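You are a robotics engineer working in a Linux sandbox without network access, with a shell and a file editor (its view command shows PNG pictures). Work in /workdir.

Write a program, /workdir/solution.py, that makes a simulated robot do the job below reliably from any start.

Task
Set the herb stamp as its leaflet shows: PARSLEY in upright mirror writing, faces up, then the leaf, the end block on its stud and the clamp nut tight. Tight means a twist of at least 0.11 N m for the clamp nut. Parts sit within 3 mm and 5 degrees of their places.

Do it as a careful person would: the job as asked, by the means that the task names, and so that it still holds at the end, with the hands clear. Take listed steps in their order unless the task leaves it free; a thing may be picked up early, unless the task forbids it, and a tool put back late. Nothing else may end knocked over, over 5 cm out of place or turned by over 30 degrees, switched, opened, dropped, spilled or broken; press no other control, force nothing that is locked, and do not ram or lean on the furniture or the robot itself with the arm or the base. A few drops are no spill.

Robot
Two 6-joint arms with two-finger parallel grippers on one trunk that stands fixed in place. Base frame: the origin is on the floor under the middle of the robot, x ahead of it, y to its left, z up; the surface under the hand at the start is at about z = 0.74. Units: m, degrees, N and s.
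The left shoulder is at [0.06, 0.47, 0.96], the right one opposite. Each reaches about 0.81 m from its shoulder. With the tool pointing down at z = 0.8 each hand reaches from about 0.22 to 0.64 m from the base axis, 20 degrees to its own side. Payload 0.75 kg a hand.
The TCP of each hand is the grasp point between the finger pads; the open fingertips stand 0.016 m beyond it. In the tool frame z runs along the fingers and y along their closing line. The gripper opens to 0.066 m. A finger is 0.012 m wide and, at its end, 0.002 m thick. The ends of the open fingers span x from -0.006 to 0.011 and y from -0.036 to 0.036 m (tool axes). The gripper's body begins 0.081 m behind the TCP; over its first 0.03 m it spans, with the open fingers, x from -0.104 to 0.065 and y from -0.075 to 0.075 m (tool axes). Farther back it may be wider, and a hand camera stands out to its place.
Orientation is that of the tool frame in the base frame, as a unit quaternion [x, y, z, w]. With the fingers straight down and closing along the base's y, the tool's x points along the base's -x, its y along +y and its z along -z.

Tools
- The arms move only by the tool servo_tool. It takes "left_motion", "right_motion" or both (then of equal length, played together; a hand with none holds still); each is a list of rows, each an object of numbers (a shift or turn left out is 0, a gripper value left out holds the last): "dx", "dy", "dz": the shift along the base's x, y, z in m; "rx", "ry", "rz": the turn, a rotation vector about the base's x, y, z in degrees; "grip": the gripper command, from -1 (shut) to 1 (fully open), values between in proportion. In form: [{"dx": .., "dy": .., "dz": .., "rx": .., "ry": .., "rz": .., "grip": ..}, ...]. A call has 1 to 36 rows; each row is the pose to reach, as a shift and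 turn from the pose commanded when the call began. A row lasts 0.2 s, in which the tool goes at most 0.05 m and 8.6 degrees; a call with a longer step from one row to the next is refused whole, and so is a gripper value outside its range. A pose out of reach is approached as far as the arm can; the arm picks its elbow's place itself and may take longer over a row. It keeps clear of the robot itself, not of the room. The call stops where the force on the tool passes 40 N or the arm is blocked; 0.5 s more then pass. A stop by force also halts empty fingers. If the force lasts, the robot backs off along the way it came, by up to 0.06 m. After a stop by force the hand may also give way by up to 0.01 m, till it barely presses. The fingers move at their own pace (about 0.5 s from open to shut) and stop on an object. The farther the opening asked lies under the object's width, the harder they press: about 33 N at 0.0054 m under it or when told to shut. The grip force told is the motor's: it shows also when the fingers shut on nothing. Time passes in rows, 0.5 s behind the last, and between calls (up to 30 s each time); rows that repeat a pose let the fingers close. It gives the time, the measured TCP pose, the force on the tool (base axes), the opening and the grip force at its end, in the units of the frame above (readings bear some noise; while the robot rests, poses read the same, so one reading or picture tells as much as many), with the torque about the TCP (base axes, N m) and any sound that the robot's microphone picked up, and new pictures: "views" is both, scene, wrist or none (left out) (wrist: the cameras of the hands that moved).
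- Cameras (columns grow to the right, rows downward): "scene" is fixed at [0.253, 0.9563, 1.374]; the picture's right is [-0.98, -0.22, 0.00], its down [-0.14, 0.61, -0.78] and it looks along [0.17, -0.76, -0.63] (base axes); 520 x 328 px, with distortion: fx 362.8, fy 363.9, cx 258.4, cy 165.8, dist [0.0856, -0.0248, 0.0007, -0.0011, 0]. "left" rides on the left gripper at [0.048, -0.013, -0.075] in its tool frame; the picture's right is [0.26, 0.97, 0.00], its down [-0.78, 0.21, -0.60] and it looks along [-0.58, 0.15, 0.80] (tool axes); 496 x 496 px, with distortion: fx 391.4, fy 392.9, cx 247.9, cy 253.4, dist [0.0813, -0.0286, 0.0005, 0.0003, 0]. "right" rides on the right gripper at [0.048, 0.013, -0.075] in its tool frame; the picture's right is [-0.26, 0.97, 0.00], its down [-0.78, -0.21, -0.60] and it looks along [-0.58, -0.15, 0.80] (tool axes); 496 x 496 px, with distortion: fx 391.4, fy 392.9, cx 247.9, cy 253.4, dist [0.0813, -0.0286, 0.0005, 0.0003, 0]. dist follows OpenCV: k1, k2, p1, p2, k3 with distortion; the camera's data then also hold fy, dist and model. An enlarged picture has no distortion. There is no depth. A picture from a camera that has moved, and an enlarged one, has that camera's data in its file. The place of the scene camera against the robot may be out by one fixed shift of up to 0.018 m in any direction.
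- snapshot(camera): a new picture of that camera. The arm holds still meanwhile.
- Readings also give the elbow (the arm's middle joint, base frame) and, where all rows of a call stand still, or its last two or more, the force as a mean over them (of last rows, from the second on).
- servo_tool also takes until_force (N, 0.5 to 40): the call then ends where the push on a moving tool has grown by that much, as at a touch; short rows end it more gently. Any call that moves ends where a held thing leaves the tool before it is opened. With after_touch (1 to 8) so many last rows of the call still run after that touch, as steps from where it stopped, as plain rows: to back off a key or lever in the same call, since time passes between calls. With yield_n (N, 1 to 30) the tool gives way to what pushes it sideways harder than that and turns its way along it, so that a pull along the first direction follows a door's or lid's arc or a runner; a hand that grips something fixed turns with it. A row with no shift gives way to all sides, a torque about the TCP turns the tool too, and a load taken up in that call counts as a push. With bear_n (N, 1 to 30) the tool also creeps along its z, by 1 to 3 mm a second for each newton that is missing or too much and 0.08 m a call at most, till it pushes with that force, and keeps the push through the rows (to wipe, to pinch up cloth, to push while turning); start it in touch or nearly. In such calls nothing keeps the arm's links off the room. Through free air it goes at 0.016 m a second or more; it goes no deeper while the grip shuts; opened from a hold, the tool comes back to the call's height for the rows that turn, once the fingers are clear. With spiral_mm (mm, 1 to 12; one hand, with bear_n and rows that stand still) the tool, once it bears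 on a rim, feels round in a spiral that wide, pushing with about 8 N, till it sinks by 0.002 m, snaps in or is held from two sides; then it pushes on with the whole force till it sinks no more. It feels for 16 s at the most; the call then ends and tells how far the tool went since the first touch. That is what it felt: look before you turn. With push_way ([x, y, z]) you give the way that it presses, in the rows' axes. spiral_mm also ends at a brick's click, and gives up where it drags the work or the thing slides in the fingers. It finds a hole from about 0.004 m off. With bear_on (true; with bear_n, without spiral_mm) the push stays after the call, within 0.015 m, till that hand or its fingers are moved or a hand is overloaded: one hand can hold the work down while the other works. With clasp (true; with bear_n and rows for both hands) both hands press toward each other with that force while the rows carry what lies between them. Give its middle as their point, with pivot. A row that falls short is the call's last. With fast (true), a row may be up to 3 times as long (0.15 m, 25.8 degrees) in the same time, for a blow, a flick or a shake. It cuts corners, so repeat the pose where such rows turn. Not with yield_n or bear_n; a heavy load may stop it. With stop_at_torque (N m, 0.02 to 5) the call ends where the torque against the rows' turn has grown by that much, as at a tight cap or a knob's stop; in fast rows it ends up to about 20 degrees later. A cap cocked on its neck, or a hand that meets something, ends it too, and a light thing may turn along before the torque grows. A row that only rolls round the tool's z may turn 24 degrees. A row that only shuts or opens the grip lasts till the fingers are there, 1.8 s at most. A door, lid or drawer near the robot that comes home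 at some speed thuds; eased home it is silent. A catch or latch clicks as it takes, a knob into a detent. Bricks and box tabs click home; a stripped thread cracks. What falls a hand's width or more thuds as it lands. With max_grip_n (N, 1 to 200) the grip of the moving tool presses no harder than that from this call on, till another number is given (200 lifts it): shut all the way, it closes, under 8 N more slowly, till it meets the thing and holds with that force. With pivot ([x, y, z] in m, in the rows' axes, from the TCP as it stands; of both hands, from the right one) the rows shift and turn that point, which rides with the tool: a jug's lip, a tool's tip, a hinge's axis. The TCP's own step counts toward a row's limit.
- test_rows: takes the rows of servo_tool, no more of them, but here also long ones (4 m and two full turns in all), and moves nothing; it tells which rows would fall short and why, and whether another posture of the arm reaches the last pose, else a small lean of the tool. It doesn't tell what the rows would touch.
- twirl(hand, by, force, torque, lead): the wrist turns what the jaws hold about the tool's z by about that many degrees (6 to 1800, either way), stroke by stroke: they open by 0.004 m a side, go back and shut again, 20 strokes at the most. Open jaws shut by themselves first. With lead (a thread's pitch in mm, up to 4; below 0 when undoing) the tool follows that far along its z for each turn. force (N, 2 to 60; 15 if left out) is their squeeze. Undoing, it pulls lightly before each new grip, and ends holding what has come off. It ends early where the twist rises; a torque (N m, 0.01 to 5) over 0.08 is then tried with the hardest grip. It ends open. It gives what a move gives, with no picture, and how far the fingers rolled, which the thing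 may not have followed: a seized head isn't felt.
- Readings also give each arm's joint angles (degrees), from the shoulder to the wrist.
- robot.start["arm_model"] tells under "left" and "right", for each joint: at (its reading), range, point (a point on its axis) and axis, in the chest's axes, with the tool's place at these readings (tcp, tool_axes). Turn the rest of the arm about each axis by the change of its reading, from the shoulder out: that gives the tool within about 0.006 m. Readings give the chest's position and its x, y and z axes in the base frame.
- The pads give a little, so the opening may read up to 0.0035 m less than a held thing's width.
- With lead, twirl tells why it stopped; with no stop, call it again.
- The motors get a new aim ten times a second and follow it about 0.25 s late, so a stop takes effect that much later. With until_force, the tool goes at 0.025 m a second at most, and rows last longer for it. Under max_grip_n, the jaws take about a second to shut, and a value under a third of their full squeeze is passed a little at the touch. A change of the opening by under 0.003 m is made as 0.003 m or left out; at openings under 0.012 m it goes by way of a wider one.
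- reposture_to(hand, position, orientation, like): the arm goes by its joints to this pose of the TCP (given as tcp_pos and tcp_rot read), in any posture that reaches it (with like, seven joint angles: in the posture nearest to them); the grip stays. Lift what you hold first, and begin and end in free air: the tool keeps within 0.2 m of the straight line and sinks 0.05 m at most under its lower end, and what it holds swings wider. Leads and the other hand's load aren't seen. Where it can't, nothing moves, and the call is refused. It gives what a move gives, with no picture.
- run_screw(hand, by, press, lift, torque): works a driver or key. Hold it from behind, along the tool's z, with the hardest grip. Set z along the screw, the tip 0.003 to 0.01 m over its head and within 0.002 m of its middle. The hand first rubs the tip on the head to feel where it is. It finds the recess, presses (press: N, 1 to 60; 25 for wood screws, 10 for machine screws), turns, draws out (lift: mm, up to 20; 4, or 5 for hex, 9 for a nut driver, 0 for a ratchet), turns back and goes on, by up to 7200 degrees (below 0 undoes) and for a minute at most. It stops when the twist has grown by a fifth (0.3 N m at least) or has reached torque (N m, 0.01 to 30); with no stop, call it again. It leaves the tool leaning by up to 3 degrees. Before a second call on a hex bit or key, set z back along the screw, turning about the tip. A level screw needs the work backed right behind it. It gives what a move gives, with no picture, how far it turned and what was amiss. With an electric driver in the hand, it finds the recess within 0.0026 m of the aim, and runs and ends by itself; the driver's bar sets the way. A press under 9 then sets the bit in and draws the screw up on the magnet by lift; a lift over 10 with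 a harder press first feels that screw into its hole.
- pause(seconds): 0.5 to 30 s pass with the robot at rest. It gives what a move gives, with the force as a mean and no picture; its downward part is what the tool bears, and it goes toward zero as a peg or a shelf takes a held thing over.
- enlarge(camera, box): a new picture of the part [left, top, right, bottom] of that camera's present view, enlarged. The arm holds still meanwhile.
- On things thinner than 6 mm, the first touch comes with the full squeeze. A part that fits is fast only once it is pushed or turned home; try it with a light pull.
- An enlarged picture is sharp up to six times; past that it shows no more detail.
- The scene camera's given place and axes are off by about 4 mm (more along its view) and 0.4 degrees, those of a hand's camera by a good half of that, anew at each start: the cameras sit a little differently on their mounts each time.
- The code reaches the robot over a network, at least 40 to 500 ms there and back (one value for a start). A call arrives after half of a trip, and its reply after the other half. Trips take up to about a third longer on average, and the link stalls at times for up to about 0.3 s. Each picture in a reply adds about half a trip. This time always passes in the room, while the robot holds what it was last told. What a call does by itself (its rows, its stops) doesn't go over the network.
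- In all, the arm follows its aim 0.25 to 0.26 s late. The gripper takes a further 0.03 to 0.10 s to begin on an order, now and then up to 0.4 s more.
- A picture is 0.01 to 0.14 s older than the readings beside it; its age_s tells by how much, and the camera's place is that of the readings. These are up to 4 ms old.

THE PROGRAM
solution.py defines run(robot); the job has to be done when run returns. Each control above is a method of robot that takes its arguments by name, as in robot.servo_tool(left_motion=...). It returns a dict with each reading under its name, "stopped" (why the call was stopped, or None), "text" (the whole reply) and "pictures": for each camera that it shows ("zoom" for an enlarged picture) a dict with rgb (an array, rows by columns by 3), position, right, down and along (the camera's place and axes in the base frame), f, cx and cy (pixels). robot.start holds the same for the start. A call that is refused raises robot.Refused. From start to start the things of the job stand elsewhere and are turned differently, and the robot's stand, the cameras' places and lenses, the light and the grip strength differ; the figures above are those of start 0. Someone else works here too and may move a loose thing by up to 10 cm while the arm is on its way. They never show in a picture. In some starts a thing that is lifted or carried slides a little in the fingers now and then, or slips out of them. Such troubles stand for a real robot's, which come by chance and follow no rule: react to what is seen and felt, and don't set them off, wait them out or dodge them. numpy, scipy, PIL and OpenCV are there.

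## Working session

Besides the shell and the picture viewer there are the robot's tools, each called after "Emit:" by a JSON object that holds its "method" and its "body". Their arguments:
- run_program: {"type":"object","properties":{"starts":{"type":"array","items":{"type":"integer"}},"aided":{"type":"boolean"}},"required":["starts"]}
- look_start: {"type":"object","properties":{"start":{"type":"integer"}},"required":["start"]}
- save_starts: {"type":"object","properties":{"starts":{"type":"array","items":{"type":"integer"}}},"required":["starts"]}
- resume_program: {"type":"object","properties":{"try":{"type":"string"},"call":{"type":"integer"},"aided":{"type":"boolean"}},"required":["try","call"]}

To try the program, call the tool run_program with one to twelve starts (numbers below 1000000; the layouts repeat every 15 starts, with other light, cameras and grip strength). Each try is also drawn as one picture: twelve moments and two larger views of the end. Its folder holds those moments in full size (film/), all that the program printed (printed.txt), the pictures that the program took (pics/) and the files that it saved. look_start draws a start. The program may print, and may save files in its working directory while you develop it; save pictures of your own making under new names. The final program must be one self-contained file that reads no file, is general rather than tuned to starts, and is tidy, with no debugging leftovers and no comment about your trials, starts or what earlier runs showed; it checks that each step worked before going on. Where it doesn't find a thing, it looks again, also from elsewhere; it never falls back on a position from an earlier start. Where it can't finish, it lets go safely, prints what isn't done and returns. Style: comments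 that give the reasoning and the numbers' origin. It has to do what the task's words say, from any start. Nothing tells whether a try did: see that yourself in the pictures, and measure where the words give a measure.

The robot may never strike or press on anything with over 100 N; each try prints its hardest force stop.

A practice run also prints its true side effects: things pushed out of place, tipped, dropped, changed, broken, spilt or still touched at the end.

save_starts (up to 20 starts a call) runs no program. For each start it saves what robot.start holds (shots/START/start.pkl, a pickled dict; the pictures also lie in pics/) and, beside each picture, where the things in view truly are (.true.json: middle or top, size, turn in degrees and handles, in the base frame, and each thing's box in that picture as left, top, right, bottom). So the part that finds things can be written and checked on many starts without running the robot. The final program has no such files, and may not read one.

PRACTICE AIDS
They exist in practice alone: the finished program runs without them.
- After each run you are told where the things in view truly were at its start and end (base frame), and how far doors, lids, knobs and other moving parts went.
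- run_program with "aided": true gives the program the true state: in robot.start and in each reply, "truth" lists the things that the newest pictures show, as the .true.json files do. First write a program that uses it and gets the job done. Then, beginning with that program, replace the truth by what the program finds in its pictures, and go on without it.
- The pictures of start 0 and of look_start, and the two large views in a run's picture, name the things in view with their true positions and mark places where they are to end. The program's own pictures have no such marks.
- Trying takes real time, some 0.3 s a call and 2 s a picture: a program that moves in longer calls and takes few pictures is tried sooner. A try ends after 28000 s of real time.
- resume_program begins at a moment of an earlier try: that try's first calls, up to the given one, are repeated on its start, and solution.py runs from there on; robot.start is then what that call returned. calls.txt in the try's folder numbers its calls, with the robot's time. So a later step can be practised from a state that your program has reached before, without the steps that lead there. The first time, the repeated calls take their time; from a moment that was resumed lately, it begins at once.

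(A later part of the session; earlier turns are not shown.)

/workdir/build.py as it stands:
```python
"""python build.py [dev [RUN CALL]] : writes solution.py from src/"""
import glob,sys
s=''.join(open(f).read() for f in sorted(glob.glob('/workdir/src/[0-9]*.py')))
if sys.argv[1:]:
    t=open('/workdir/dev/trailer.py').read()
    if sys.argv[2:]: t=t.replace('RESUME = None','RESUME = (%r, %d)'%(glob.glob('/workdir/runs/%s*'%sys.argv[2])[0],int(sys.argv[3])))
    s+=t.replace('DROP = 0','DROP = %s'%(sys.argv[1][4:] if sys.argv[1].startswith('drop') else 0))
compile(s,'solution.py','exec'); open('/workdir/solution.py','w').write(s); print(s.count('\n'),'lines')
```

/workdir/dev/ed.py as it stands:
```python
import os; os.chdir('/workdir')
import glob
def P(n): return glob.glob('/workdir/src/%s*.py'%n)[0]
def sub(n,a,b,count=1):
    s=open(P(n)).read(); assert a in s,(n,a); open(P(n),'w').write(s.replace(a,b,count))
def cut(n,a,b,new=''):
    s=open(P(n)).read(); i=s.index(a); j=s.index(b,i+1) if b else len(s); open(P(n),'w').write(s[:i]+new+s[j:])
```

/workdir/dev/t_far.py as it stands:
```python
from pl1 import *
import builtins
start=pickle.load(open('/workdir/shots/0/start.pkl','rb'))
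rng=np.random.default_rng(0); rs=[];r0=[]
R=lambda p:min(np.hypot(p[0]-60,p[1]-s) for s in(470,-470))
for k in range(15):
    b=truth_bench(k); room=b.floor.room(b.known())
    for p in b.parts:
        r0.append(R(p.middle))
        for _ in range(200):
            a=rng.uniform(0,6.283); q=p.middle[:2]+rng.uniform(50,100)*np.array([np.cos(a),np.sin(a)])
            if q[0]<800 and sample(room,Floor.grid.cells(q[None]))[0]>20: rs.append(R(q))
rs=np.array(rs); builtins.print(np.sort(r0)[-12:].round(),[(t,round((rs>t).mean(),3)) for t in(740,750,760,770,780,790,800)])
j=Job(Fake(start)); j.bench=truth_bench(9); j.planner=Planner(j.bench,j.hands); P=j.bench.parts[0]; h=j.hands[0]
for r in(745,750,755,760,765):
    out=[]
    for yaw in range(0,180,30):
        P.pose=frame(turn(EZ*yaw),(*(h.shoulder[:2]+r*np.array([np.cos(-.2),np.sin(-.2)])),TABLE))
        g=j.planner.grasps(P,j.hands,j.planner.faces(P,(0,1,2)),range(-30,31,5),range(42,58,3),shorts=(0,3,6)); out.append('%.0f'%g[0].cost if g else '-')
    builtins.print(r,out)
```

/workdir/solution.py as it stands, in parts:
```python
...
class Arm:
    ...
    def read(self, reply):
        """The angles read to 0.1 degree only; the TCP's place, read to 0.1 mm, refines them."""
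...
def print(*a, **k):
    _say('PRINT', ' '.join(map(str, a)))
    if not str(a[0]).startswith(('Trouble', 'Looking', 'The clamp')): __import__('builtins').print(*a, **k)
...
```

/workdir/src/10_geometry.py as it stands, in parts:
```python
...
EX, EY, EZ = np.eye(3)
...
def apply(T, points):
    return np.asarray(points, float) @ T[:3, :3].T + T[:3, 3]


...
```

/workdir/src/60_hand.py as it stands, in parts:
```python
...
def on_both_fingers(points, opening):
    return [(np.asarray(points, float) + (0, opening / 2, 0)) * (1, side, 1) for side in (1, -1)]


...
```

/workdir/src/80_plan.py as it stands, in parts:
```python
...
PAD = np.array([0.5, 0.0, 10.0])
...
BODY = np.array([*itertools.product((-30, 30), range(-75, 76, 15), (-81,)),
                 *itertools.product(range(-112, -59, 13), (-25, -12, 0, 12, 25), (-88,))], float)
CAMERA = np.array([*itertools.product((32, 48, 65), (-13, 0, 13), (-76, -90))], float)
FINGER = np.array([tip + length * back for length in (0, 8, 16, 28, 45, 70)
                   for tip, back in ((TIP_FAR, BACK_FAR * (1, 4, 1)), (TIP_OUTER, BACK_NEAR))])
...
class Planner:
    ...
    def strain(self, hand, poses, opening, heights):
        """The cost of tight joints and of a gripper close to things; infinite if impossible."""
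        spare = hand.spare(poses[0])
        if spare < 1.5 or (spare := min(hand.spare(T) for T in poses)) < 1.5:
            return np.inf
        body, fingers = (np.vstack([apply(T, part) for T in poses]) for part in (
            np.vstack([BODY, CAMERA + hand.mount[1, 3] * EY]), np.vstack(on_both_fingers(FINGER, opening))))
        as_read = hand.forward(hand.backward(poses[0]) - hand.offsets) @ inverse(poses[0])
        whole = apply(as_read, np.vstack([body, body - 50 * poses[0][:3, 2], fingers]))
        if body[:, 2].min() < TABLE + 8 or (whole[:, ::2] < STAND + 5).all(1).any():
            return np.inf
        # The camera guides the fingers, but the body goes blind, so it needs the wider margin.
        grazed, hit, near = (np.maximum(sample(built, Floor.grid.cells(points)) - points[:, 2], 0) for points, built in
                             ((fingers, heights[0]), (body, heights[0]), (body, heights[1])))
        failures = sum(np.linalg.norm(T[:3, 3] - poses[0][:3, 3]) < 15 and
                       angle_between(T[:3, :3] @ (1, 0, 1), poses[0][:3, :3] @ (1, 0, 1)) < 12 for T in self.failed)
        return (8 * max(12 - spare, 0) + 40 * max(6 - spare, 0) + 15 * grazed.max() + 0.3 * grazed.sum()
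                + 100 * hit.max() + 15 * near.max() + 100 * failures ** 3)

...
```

View /workdir/tmp/m.png

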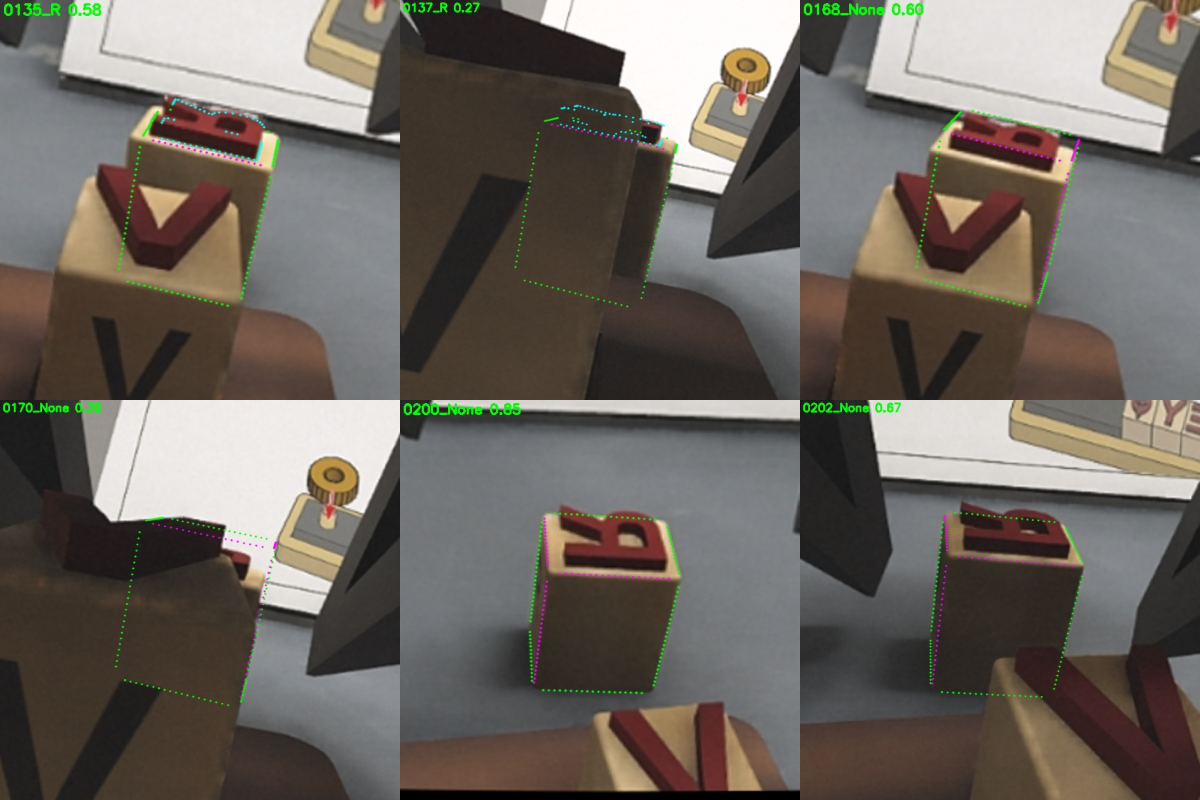

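```bash
cd /workdir; cat dev/pl4all.sh; cat dev/pl4.py
```

```text
cd /workdir/dev; OMP_NUM_THREADS=1 timeout 560 python pl4.py 0 1 2 3 4 5 6 7 > ../tmp/pl4a.txt 2>&1 & OMP_NUM_THREADS=1 timeout 560 python pl4.py 8 9 10 11 12 13 14 > ../tmp/pl4b.txt 2>&1; wait; cat ../tmp/pl4a.txt ../tmp/pl4b.txt | sed 's/:0 / /g' | cut -c1-300
"""runs Job.step with stubbed handling on true layouts"""
from pl1 import *
import builtins
start=pickle.load(open('/workdir/shots/0/start.pkl','rb'))
class Dry(Job):
    def take(s,thing,g): s.out.append('%s/%s%d'%(thing.name[:4],g.hand.side[0],g.lean)); g.hand.held,g.hand.hold,g.hand.grasp=thing,g.hold,g
    def put_down(s,hand,place):
        t=hand.held; hand.held=None; R=place[:3,:3]; ax=np.argmax(np.abs(R[2])); R=turn(swing(R[:,ax]*np.sign(R[2,ax]),EZ))@R
        t.pose=standing_at(t.shape,frame(R),middle_of(t.shape,place)[:2]); s.out[-1]+='>' if t.upright else '>lying'
    def bring_holder(s):
        holder,(c,g,path,way)=s.bench.holder,s.planner.dragging(s.setter)
        if g is None: raise Defeat('holder')
        for p in way: s.ferry(p,[apply(pose,(x,0,0))[:2] for pose in path for x in range(-100,101,20)])
        a=s.awkward(s.setter); d=inverse(holder.pose)@path[-1]; holder.pose=path[-1]; s.out.append('DRAG(%s l%d a%d %.0fmm %.0fdeg awk %.0f>%.0f)'%(g.hand.side[0],g.lean,g.along,np.linalg.norm(d[:2,3]),heading(d[:3,0]),a,s.awkward(s.setter)))
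    def inspect(s): s.checked=True
    def set_part(s,p,g): p.in_place=True; p.pose=s.bench.holder.pose@p.seat; s.out.append('+%s:%d'%(p.name[:4],g.cost))
    def seek(s,t): s.out.append('(%s?)'%t.name); t.lost=False; t.pose=shift(450,300,TABLE)
for k in map(int,sys.argv[1:]):
    j=Dry(Fake(start)); j.bench=truth_bench(k); j.planner=Planner(j.bench,j.hands); j.out=[]; t0=time.time()
    try:
        for n in range(45):
            if not j.step(): break
        else: j.out.append('LOOP')
    except Defeat as e: j.out.append('DEFEAT %s'%e)
    builtins.print(k,j.setter.side,' '.join(j.out)[:420],'t%.0f'%(time.time()-t0),flush=True)
```

```bash
cd /workdir/dev; bash pl4all.sh > ../tmp/pl4_before.txt; cat > _e.py <<'E'
from ed import *
sub('80','''        body, fingers = (np.vstack([apply(T, part) for T in poses]) for part in (
            np.vstack([BODY, CAMERA + hand.mount[1, 3] * EY]), np.vstack(on_both_fingers(FINGER, opening))))
''','''        # The camera's line of sight has to be as free as the fingers' way.
        slim = np.vstack([*on_both_fingers(FINGER, opening), np.linspace(hand.mount[:3, 3], PAD, 14)])
        body, fingers = (np.vstack([apply(T, part) for T in poses])
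                         for part in (np.vstack([BODY, CAMERA + hand.mount[1, 3] * EY]), slim))
''')
E
python _e.py
```

```text
(no output)
```

```bash
cd /workdir/dev; bash pl4all.sh > ../tmp/pl4_after.txt; sed -i 's/ t[0-9]*$//' ../tmp/pl4_before.txt ../tmp/pl4_after.txt; diff ../tmp/pl4_before.txt ../tmp/pl4_after.txt; wc -l ../tmp/pl4_after.txt; grep "^2 " ../tmp/pl4_after.txt
```

```text
3c3
< 2 right DRAG(r l0 a0 36mm -24deg awk 37>0) P/l0> +P A/r20> +A R/l50> +R S/l5> +S L/l45> +L E/l5> +E +Y leaf/r20> +leaf +end :17 +clam
---
> 2 right DRAG(r l0 a0 36mm -24deg awk 37>0) P/l0> +P A/r20> +A R/l40> +R S/l5> +S L/l45> +L E/l5> +E +Y leaf/r20> +leaf +end :17 +clam
15 ../tmp/pl4_after.txt
2 right DRAG(r l0 a0 36mm -24deg awk 37>0) P/l0> +P A/r20> +A R/l40> +R S/l5> +S L/l45> +L E/l5> +E +Y leaf/r20> +leaf +end :17 +clam
```

```bash
cd /workdir/dev; OMP_NUM_THREADS=1 python t_far.py; cd ..; grep -l "" runs/0[4-5]*/trace.txt | wc -l; cat dev/trailer.py | head -120
```

```text
[693. 696. 698. 698. 699. 704. 713. 722. 725. 725. 729. 731.] [(740, np.float64(0.034)), (750, np.float64(0.023)), (760, np.float64(0.015)), (770, np.float64(0.008)), (780, np.float64(0.004)), (790, np.float64(0.002)), (800, np.float64(0.0))]
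745 ['430', '1975', '400', '430', '1975', '400']
750 ['2552', '-', '2612', '2552', '-', '2612']
755 ['-', '-', '-', '-', '-', '-']
760 ['-', '-', '-', '-', '-', '-']
765 ['-', '-', '-', '-', '-', '-']
98


# ===== development harness (not part of the final program) =====
import os, pickle, sys, time, traceback, functools
RESUME = None
DROP = 0
import warnings; warnings.filterwarnings("ignore", "Gimbal")
class _Rec:
    def __init__(s, robot, replay=()):
        s.r, s.replay, s.log, s.truth = robot, list(replay), [], {}
        s.Refused = getattr(robot, 'Refused', RuntimeError)
        s.start = s.take('start', {}, s.replay.pop(0)[2] if s.replay else robot.start)
    def take(s, name, kw, r):
        s.log.append((name, kw, r)); s.time = r.get('time_s') or getattr(s, 'time', 0)
        for t in r.get('truth') or []: s.truth[t['name']] = t
        if r.get('stopped'): _say('STOP', r['stopped'][:110])
        return {k: v for k, v in r.items() if k != 'truth'}
    def __getattr__(s, name):
        def f(**kw):
            if s.replay:
                n, k, r = s.replay.pop(0)
                assert n == name, (n, name)
            elif s.r is None: raise SystemExit('end of log')
            else: r = getattr(s.r, name)(**kw)
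            return s.take(name, kw, r)
        return f
_D = dict(depth=0, rec=None, out=None, dir='.')
def _fmt(x):
    if isinstance(x, Thing): return x.name
    if isinstance(x, Hand): return x.side
    if isinstance(x, Grasp): return 'grasp(%s w%.0f lean%d skew%d along%d cost%.0f)' % (x.hand.side, x.width, x.lean, x.skew, x.along, x.cost)
    if isinstance(x, np.ndarray) and x.shape == (4, 4):
        if x[2, 2] < -0.3: return '[%.1f %.1f %.1f|y%.1f l%.1f]' % (*x[:3, 3], yaw_of(x), angle_between(x[:3, 2], -EZ))
        return '[%.1f %.1f %.1f|%.1f %.1f %.1f]' % (*x[:3, 3], *Rotation.from_matrix(x[:3, :3]).as_euler('xyz', degrees=True))
    if isinstance(x, np.ndarray): return np.array2string(x, precision=1, suppress_small=True, threshold=12)
    if isinstance(x, float): return '%.2f' % x
    if isinstance(x, (list, tuple)): return '(' + ' '.join(map(_fmt, x)) + ')' if len(x) < 6 else '(%d)' % len(x)
    return type(x).__name__ if isinstance(x, View) else str(x)
def _say(*a):
    rec = _D['rec']
    _D['out'].write('%4d %s%s\n' % (len(rec.log) - 1 if rec else 0, ' ' * _D['depth'], ' '.join(map(_fmt, a)))); _D['out'].flush()
def _true(thing):
    for n, t in _D['rec'].truth.items():
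        if n in (thing.name, 'stamp ' + thing.name, thing.name + ' block', 'letter %s block' % thing.name.lower()):
            return 'true %s y%.0f t%.0f' % (np.round(np.array(t['centre']) * 1000).astype(int), t['yaw'], t['tilt'])
    return ''
def _trace(cls, name, after=None, before=True):
    f = getattr(cls, name)
    @functools.wraps(f)
    def g(self, *a, **k):
        if before: _say(name, *a, *k.values())
        _D['depth'] += 1
        try:
            r = f(self, *a, **k)
            try:
                if after: after(self, r, *a, **k)
            except Exception as e: _say('HOOK', name, repr(e))
            return r
        finally: _D['depth'] -= 1
    setattr(cls, name, g)
def _overlay(view, fit, screens, tag):
    p = close_up(view, fit.shape, fit.pose); z = 2
    im = cv2.resize(np.clip(p.rgb[..., ::-1], 0, 255).astype(np.uint8), None, fx=z, fy=z, interpolation=cv2.INTER_CUBIC)
    e, _ = seen_edges(p, fit.shape, fit.pose, max(fit.shape.step, 3 / p.scale_at(fit.pose[:3, 3])), screens)
    for uv, k in zip(p.project(apply(fit.pose, e[:, :3])), e[:, 9]):
        cv2.circle(im, tuple(np.round(((uv + 0.5) * z - 0.5) * 4).astype(int).tolist()), 4, [(0, 255, 0), (255, 0, 255), (255, 255, 0), (0, 255, 255), (255, 0, 0), (0, 128, 255), (0, 0, 255)][int(k)], -1, cv2.LINE_AA, 2)
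    im = im[::-1, ::-1].copy(); cv2.putText(im, '%s %.2f' % (tag, fit.support), (4, 18), 0, 0.6, (0, 255, 0), 2)
    cv2.imwrite('%s/fits/%s.jpg' % (_D['dir'], tag), im)
_track, _run = track, run
def track(view, shape, pose, slack, radius, screens=()):
    fit = _track(view, shape, pose, slack, radius, screens); d = inverse(pose) @ fit.pose
    _say('track', shape.name, 'sup %.2f seen %.2f' % (fit.support, fit.seen), 'd', d, '->', fit.pose)
    _overlay(view, fit, screens, '%04d_%s' % (len(_D['rec'].log) - 1, str(shape.name).replace(' ', '')))
    return fit
def print(*a, **k):
    _say('PRINT', ' '.join(map(str, a)))
    if not str(a[0]).startswith(('Trouble', 'Looking', 'The clamp')): __import__('builtins').print(*a, **k)
for _c in (Worker, Job):
    for _n in [n for n, f in vars(_c).items() if callable(f) and n[0] != '_' and n not in ('park', 'travel', 'hold_at', 'step', 'work', 'awkward', 'held_at', 'watch', 'watch_again', 'look_at_held', 'calibrate')]: _trace(_c, _n)
_trace(Worker, 'watch', lambda s, r, hand, thing, *a, **k: _say('seen', thing.name, thing.middle, 'y%.1f' % heading(thing.pose[:3, 0]), _true(thing)), False)
_trace(Worker, 'look_at_held', lambda s, r, hand, **k: _say('hold', inverse(frame(DOWN)) @ hand.hold, 'w%.1f' % hand.opening, 'at', hand.pose @ hand.hold, _true(hand.held)), False)
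_trace(Job, 'held_at', lambda s, r: _say('rel', inverse(s.bench.holder.pose) @ s.setter.pose @ s.setter.hold), False)
_trace(Bench, 'sits', lambda s, r, view, part: _say('sits', part.name, bool(r)), False)
_trace(Worker, 'calibrate', lambda s, r, *a: [_say('offsets', h.side, h.offsets, np.sqrt(np.diag(getattr(h, 'offset_doubt', np.eye(6))))) for h in s.hands], False)
_trace(Worker, 'survey', lambda s, r, *a: [_say(t.name, 'None' if t.lost else t.middle, '' if t.lost else 'y%.0f up%.1f' % (heading(t.pose[:3, 0]), t.pose[2, 2]), _true(t)) for t in [s.bench.holder, *s.bench.parts]], False)
_trace(Worker, 'seek', lambda s, r, t: _say('found', t.name, t.pose, _true(t)), False)
_F = lambda s: np.array(s.reply[s.side + '_wrist_force'])
_trace(Arm, 'move', lambda s, r, *T, **k: _say('move', s.side[0], T[-1], 'off', s.pose[:3, 3] - T[-1][:3, 3], 'F', _F(s), 'w%.1f' % s.opening), False)
_trace(Arm, 'roll', lambda s, r, to, **k: _say('roll', float(to), 'at %.1f' % s.joints[5], 'twist', float(s.twist), 'F', _F(s), 'w%.1f' % s.opening), False)
_trace(Arm, 'renew_command', lambda s, r: _say('renewed', s.side, s.pose, s.reply['time_s']), False)
_trace(Arm, 'grip', lambda s, r, o, **k: _say('grip', o, 'w%.1f f%.0f' % (s.opening, s.reply[s.side + '_grasp_force']), s.pose), False)
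_send = Arm.send
def _dropping(self, poses, opening=None, views="none", **options):
    if DROP and self.held and self.held.shape is not HOLDER and len(poses) > 4 and not options and not _D.get('touching'):
        rng = _D.setdefault('rng', np.random.default_rng(int(abs(1e4 * self.robot.start['left_tcp_pos'][0] + 1e6 * self.robot.start['right_tcp_pos'][1]))))
        k = int(rng.integers(2, len(poses) - 1)); low = apply(self.forward(self.backward(poses[k]) + self.offsets) @ self.hold, self.held.corners)[:, 2].min()
        b = _D['job'].bench; at = apply(inverse(b.holder.pose), (self.forward(self.backward(poses[k]) + self.offsets) @ self.hold)[:3, 3]); over = abs(at[0]) < 110 and abs(at[1]) < 30
        if rng.random() < DROP * (1 if over else 0.15) * (1.5 if self.held.shape in (NUT, END_BLOCK) else 1) and low > TABLE + (28 if over else 17) and _D.setdefault('drops', 0) < 2 + sum(p.in_place for p in b.parts):
            _D['drops'] += 1; w = self.opening
            _send(self, poses[:k]); _send(self, poses[k:k + 1] * 2, w + 5); _send(self, [self.command] * 4, 0)
            self.robot.snapshot(camera='scene'); self.read(self.robot.pause(seconds=0.5)); self.forget_command()
            _say('PRINT', 'DROP', self.held.name, 'from', self.pose @ self.hold, _true(self.held), 'holder', _true(_D['job'].bench.holder))
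            return 'the held thing left the tool'
    return _send(self, poses, opening, views, **options)
Arm.send = _dropping
_move = Arm.move
def _moving(self, *a, **k):
    _D['touching'] = k.get('touching') or not a or a[0] is self.pose
    return _move(self, *a, **k)
Arm.move = _moving
_trace(Job, '__init__', lambda s, r, *a: _D.update(job=s), False)
def run(robot, replay=(), where='.'):
    os.makedirs(where + '/fits', exist_ok=True); _D.update(out=open(where + '/trace.txt', 'w'), dir=where); t0 = time.time(); c0 = time.process_time()
    if RESUME: replay = pickle.load(open(RESUME[0] + '/log.pkl', 'rb'))[:RESUME[1] + 1]
    rec = _D['rec'] = _Rec(robot, replay)
    try: _run(rec)
    except Exception: _say(traceback.format_exc()); print('CRASH', traceback.format_exc().strip().split('\n')[-1][:150])
    finally:
        if robot is not None:
            rec.snapshot(camera='scene'); pickle.dump(rec.log, open('log.pkl', 'wb'))
```

```bash
cd /workdir; python build.py dev; mkdir -p snap/src_059; cp src/*.py snap/src_059/
```

```text
2631 lines
```

Emit:
{"method": "run_program", "body": {"starts": [292,293,294,295,296,297,298,299,300,301,302,303], "aided": true}}

```text
start 292: the simulator could not run this start; take another

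start 293: the simulator could not run this start; take another

start 294: the simulator could not run this start; take another

start 295: the simulator could not run this start; take another

start 296: the simulator could not run this start; take another

start 297: the simulator could not run this start; take another

start 298: the simulator could not run this start; take another

start 299: the simulator could not run this start; take another

start 300: the simulator could not run this start; take another

start 301: the simulator could not run this start; take another

start 302: the simulator could not run this start; take another

start 303: the simulator could not run this start; take another
```

```bash
cd /workdir; python -c "import ast;ast.parse(open('solution.py').read());print('parses')"; python -c "import solution; print('imports', solution.RESUME)"; df -h /workdir /tmp | cat; free -m; ls runs | tail -15; du -sh runs tmp
```

```text
parses
imports None
Filesystem      Size  Used Avail Use% Mounted on
/dev/vda        252G   26G   56G  32% /
/dev/vda        252G   26G   56G  32% /
               total        used        free      shared  buff/cache   available
Mem:            3984         399        3527          13         281        3584
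Swap:              0           0           0
058_start289
058_start290
058_start291
059_start292
059_start293
059_start294
059_start295
059_start296
059_start297
059_start298
059_start299
059_start300
059_start301
059_start302
059_start303
24G	runs
1019M	tmp
```

```bash
cd /workdir; ls -la runs/059_start292 runs/059_start303; for d in runs/059*; do echo $d $(ls $d | wc -l) $(tail -n1 $d/trace.txt 2>/dev/null | cut -c1-100); done; ps aux --sort=-%mem | head -8 | cut -c1-200
```

```text
runs/059_start292:
total 164
drwxr-xr-x   5 agent agent   4096 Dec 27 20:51 .
drwxr-xr-x 198 agent agent   4096 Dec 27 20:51 ..
drwxr-xr-x   2 agent agent   4096 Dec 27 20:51 .link
drwxr-xr-x   2 agent agent   4096 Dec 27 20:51 fits
drwxr-xr-x   2 agent agent   4096 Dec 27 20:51 pics
-rw-r--r--   1 agent agent      0 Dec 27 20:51 printed.txt
-rw-r--r--   1 agent agent 142949 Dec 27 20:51 solution.py
-rw-r--r--   1 agent agent   2320 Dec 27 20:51 trace.txt

runs/059_start303:
total 164
drwxr-xr-x   5 agent agent   4096 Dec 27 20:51 .
drwxr-xr-x 198 agent agent   4096 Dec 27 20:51 ..
drwxr-xr-x   2 agent agent   4096 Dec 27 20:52 .link
drwxr-xr-x   2 agent agent   4096 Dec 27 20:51 fits
drwxr-xr-x   2 agent agent   4096 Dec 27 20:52 pics
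-rw-r--r--   1 agent agent      0 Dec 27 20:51 printed.txt
-rw-r--r--   1 agent agent 142949 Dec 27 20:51 solution.py
-rw-r--r--   1 agent agent   2651 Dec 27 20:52 trace.txt
runs/059_start292 5 37 offsets right [ 0.6 -0.1 0.3 -2.1 -0.9 -1.6] [0.4 0.3 0.5 0.4 0.5 0.3]
runs/059_start293 5 43 offsets right [-0.4 -0.1 -0.1 0.1 0.5 0.1] [0.6 0.5 0.9 0.4 1. 1.1]
runs/059_start294 5 39 offsets right [-1.3 -0.4 0.1 1.7 1.9 1.9] [0.5 0.4 0.6 0.5 0.8 0.5]
runs/059_start295 5 44 offsets right [-0.9 -0.1 -0.1 1.9 -0.5 -1.3] [0.3 0.4 0.8 0.3 0.6 0.4]
runs/059_start296 5 45 offsets right [ 0.8 -0.8 -0.1 -1.2 3.4 -0.9] [0.6 0.5 0.8 0.9 0.8 0.5]
runs/059_start297 5 46 offsets right [-1.3 -0.6 0.8 2.6 -0.5 1. ] [0.3 0.3 0.4 0.3 0.5 0.4]
runs/059_start298 5 45 offsets right [-0.6 0. 0.2 -1. -0.6 2.2] [0.5 0.4 0.8 0.4 1. 0.6]
runs/059_start299 5 41 offsets right [-0.6 -0.1 -0.1 0.9 -2.1 3.1] [0.5 0.4 0.9 0.3 0.6 0.7]
runs/059_start300 5 41 offsets right [ 1.5 0.6 0.2 -1.7 -0.3 -2.1] [0.6 0.5 0.9 0.6 0.9 1.2]
runs/059_start301 5 43 offsets right [ 0.1 0.1 -0.3 -0.2 -1.1 0.4] [0.5 0.4 0.8 0.4 0.6 0.7]
runs/059_start302 5 37 offsets right [-1.6 -0.3 0.2 3.3 0.9 1.7] [0.5 0.5 0.7 0.4 0.8 0.6]
runs/059_start303 5 41 offsets right [ 0.3 -0. 0. 0.8 -0.7 -1.9] [0.4 0.4 0.9 0.3 0.7 0.6]
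USER       PID %CPU %MEM    VSZ   RSS TTY      STAT START   TIME COMMAND
root         1  0.5  0.3  66764 13820 ?        S<Ll 04:58   5:27 /process_api --firecracker-init --addr 0.0.0.0:2024 --max-ws-buffer-size 32768 --block-local-connections --log-vsock-port 5002 --contro
agent    23501  0.0  0.1   7112  4236 ?        R    21:02   0:00 ps aux --sort=-%mem
agent    23503  0.0  0.0   7696  3380 ?        S    21:02   0:00 cut -c1-200
agent    13956  0.0  0.0   5872  3336 ?        Ss   15:20   0:00 bash /dev/fd/3
agent    23502  0.0  0.0   7696  3332 ?        S    21:02   0:00 head -8
agent    23425  0.0  0.0   5872  3072 ?        S    21:02   0:00 bash /dev/fd/3
```

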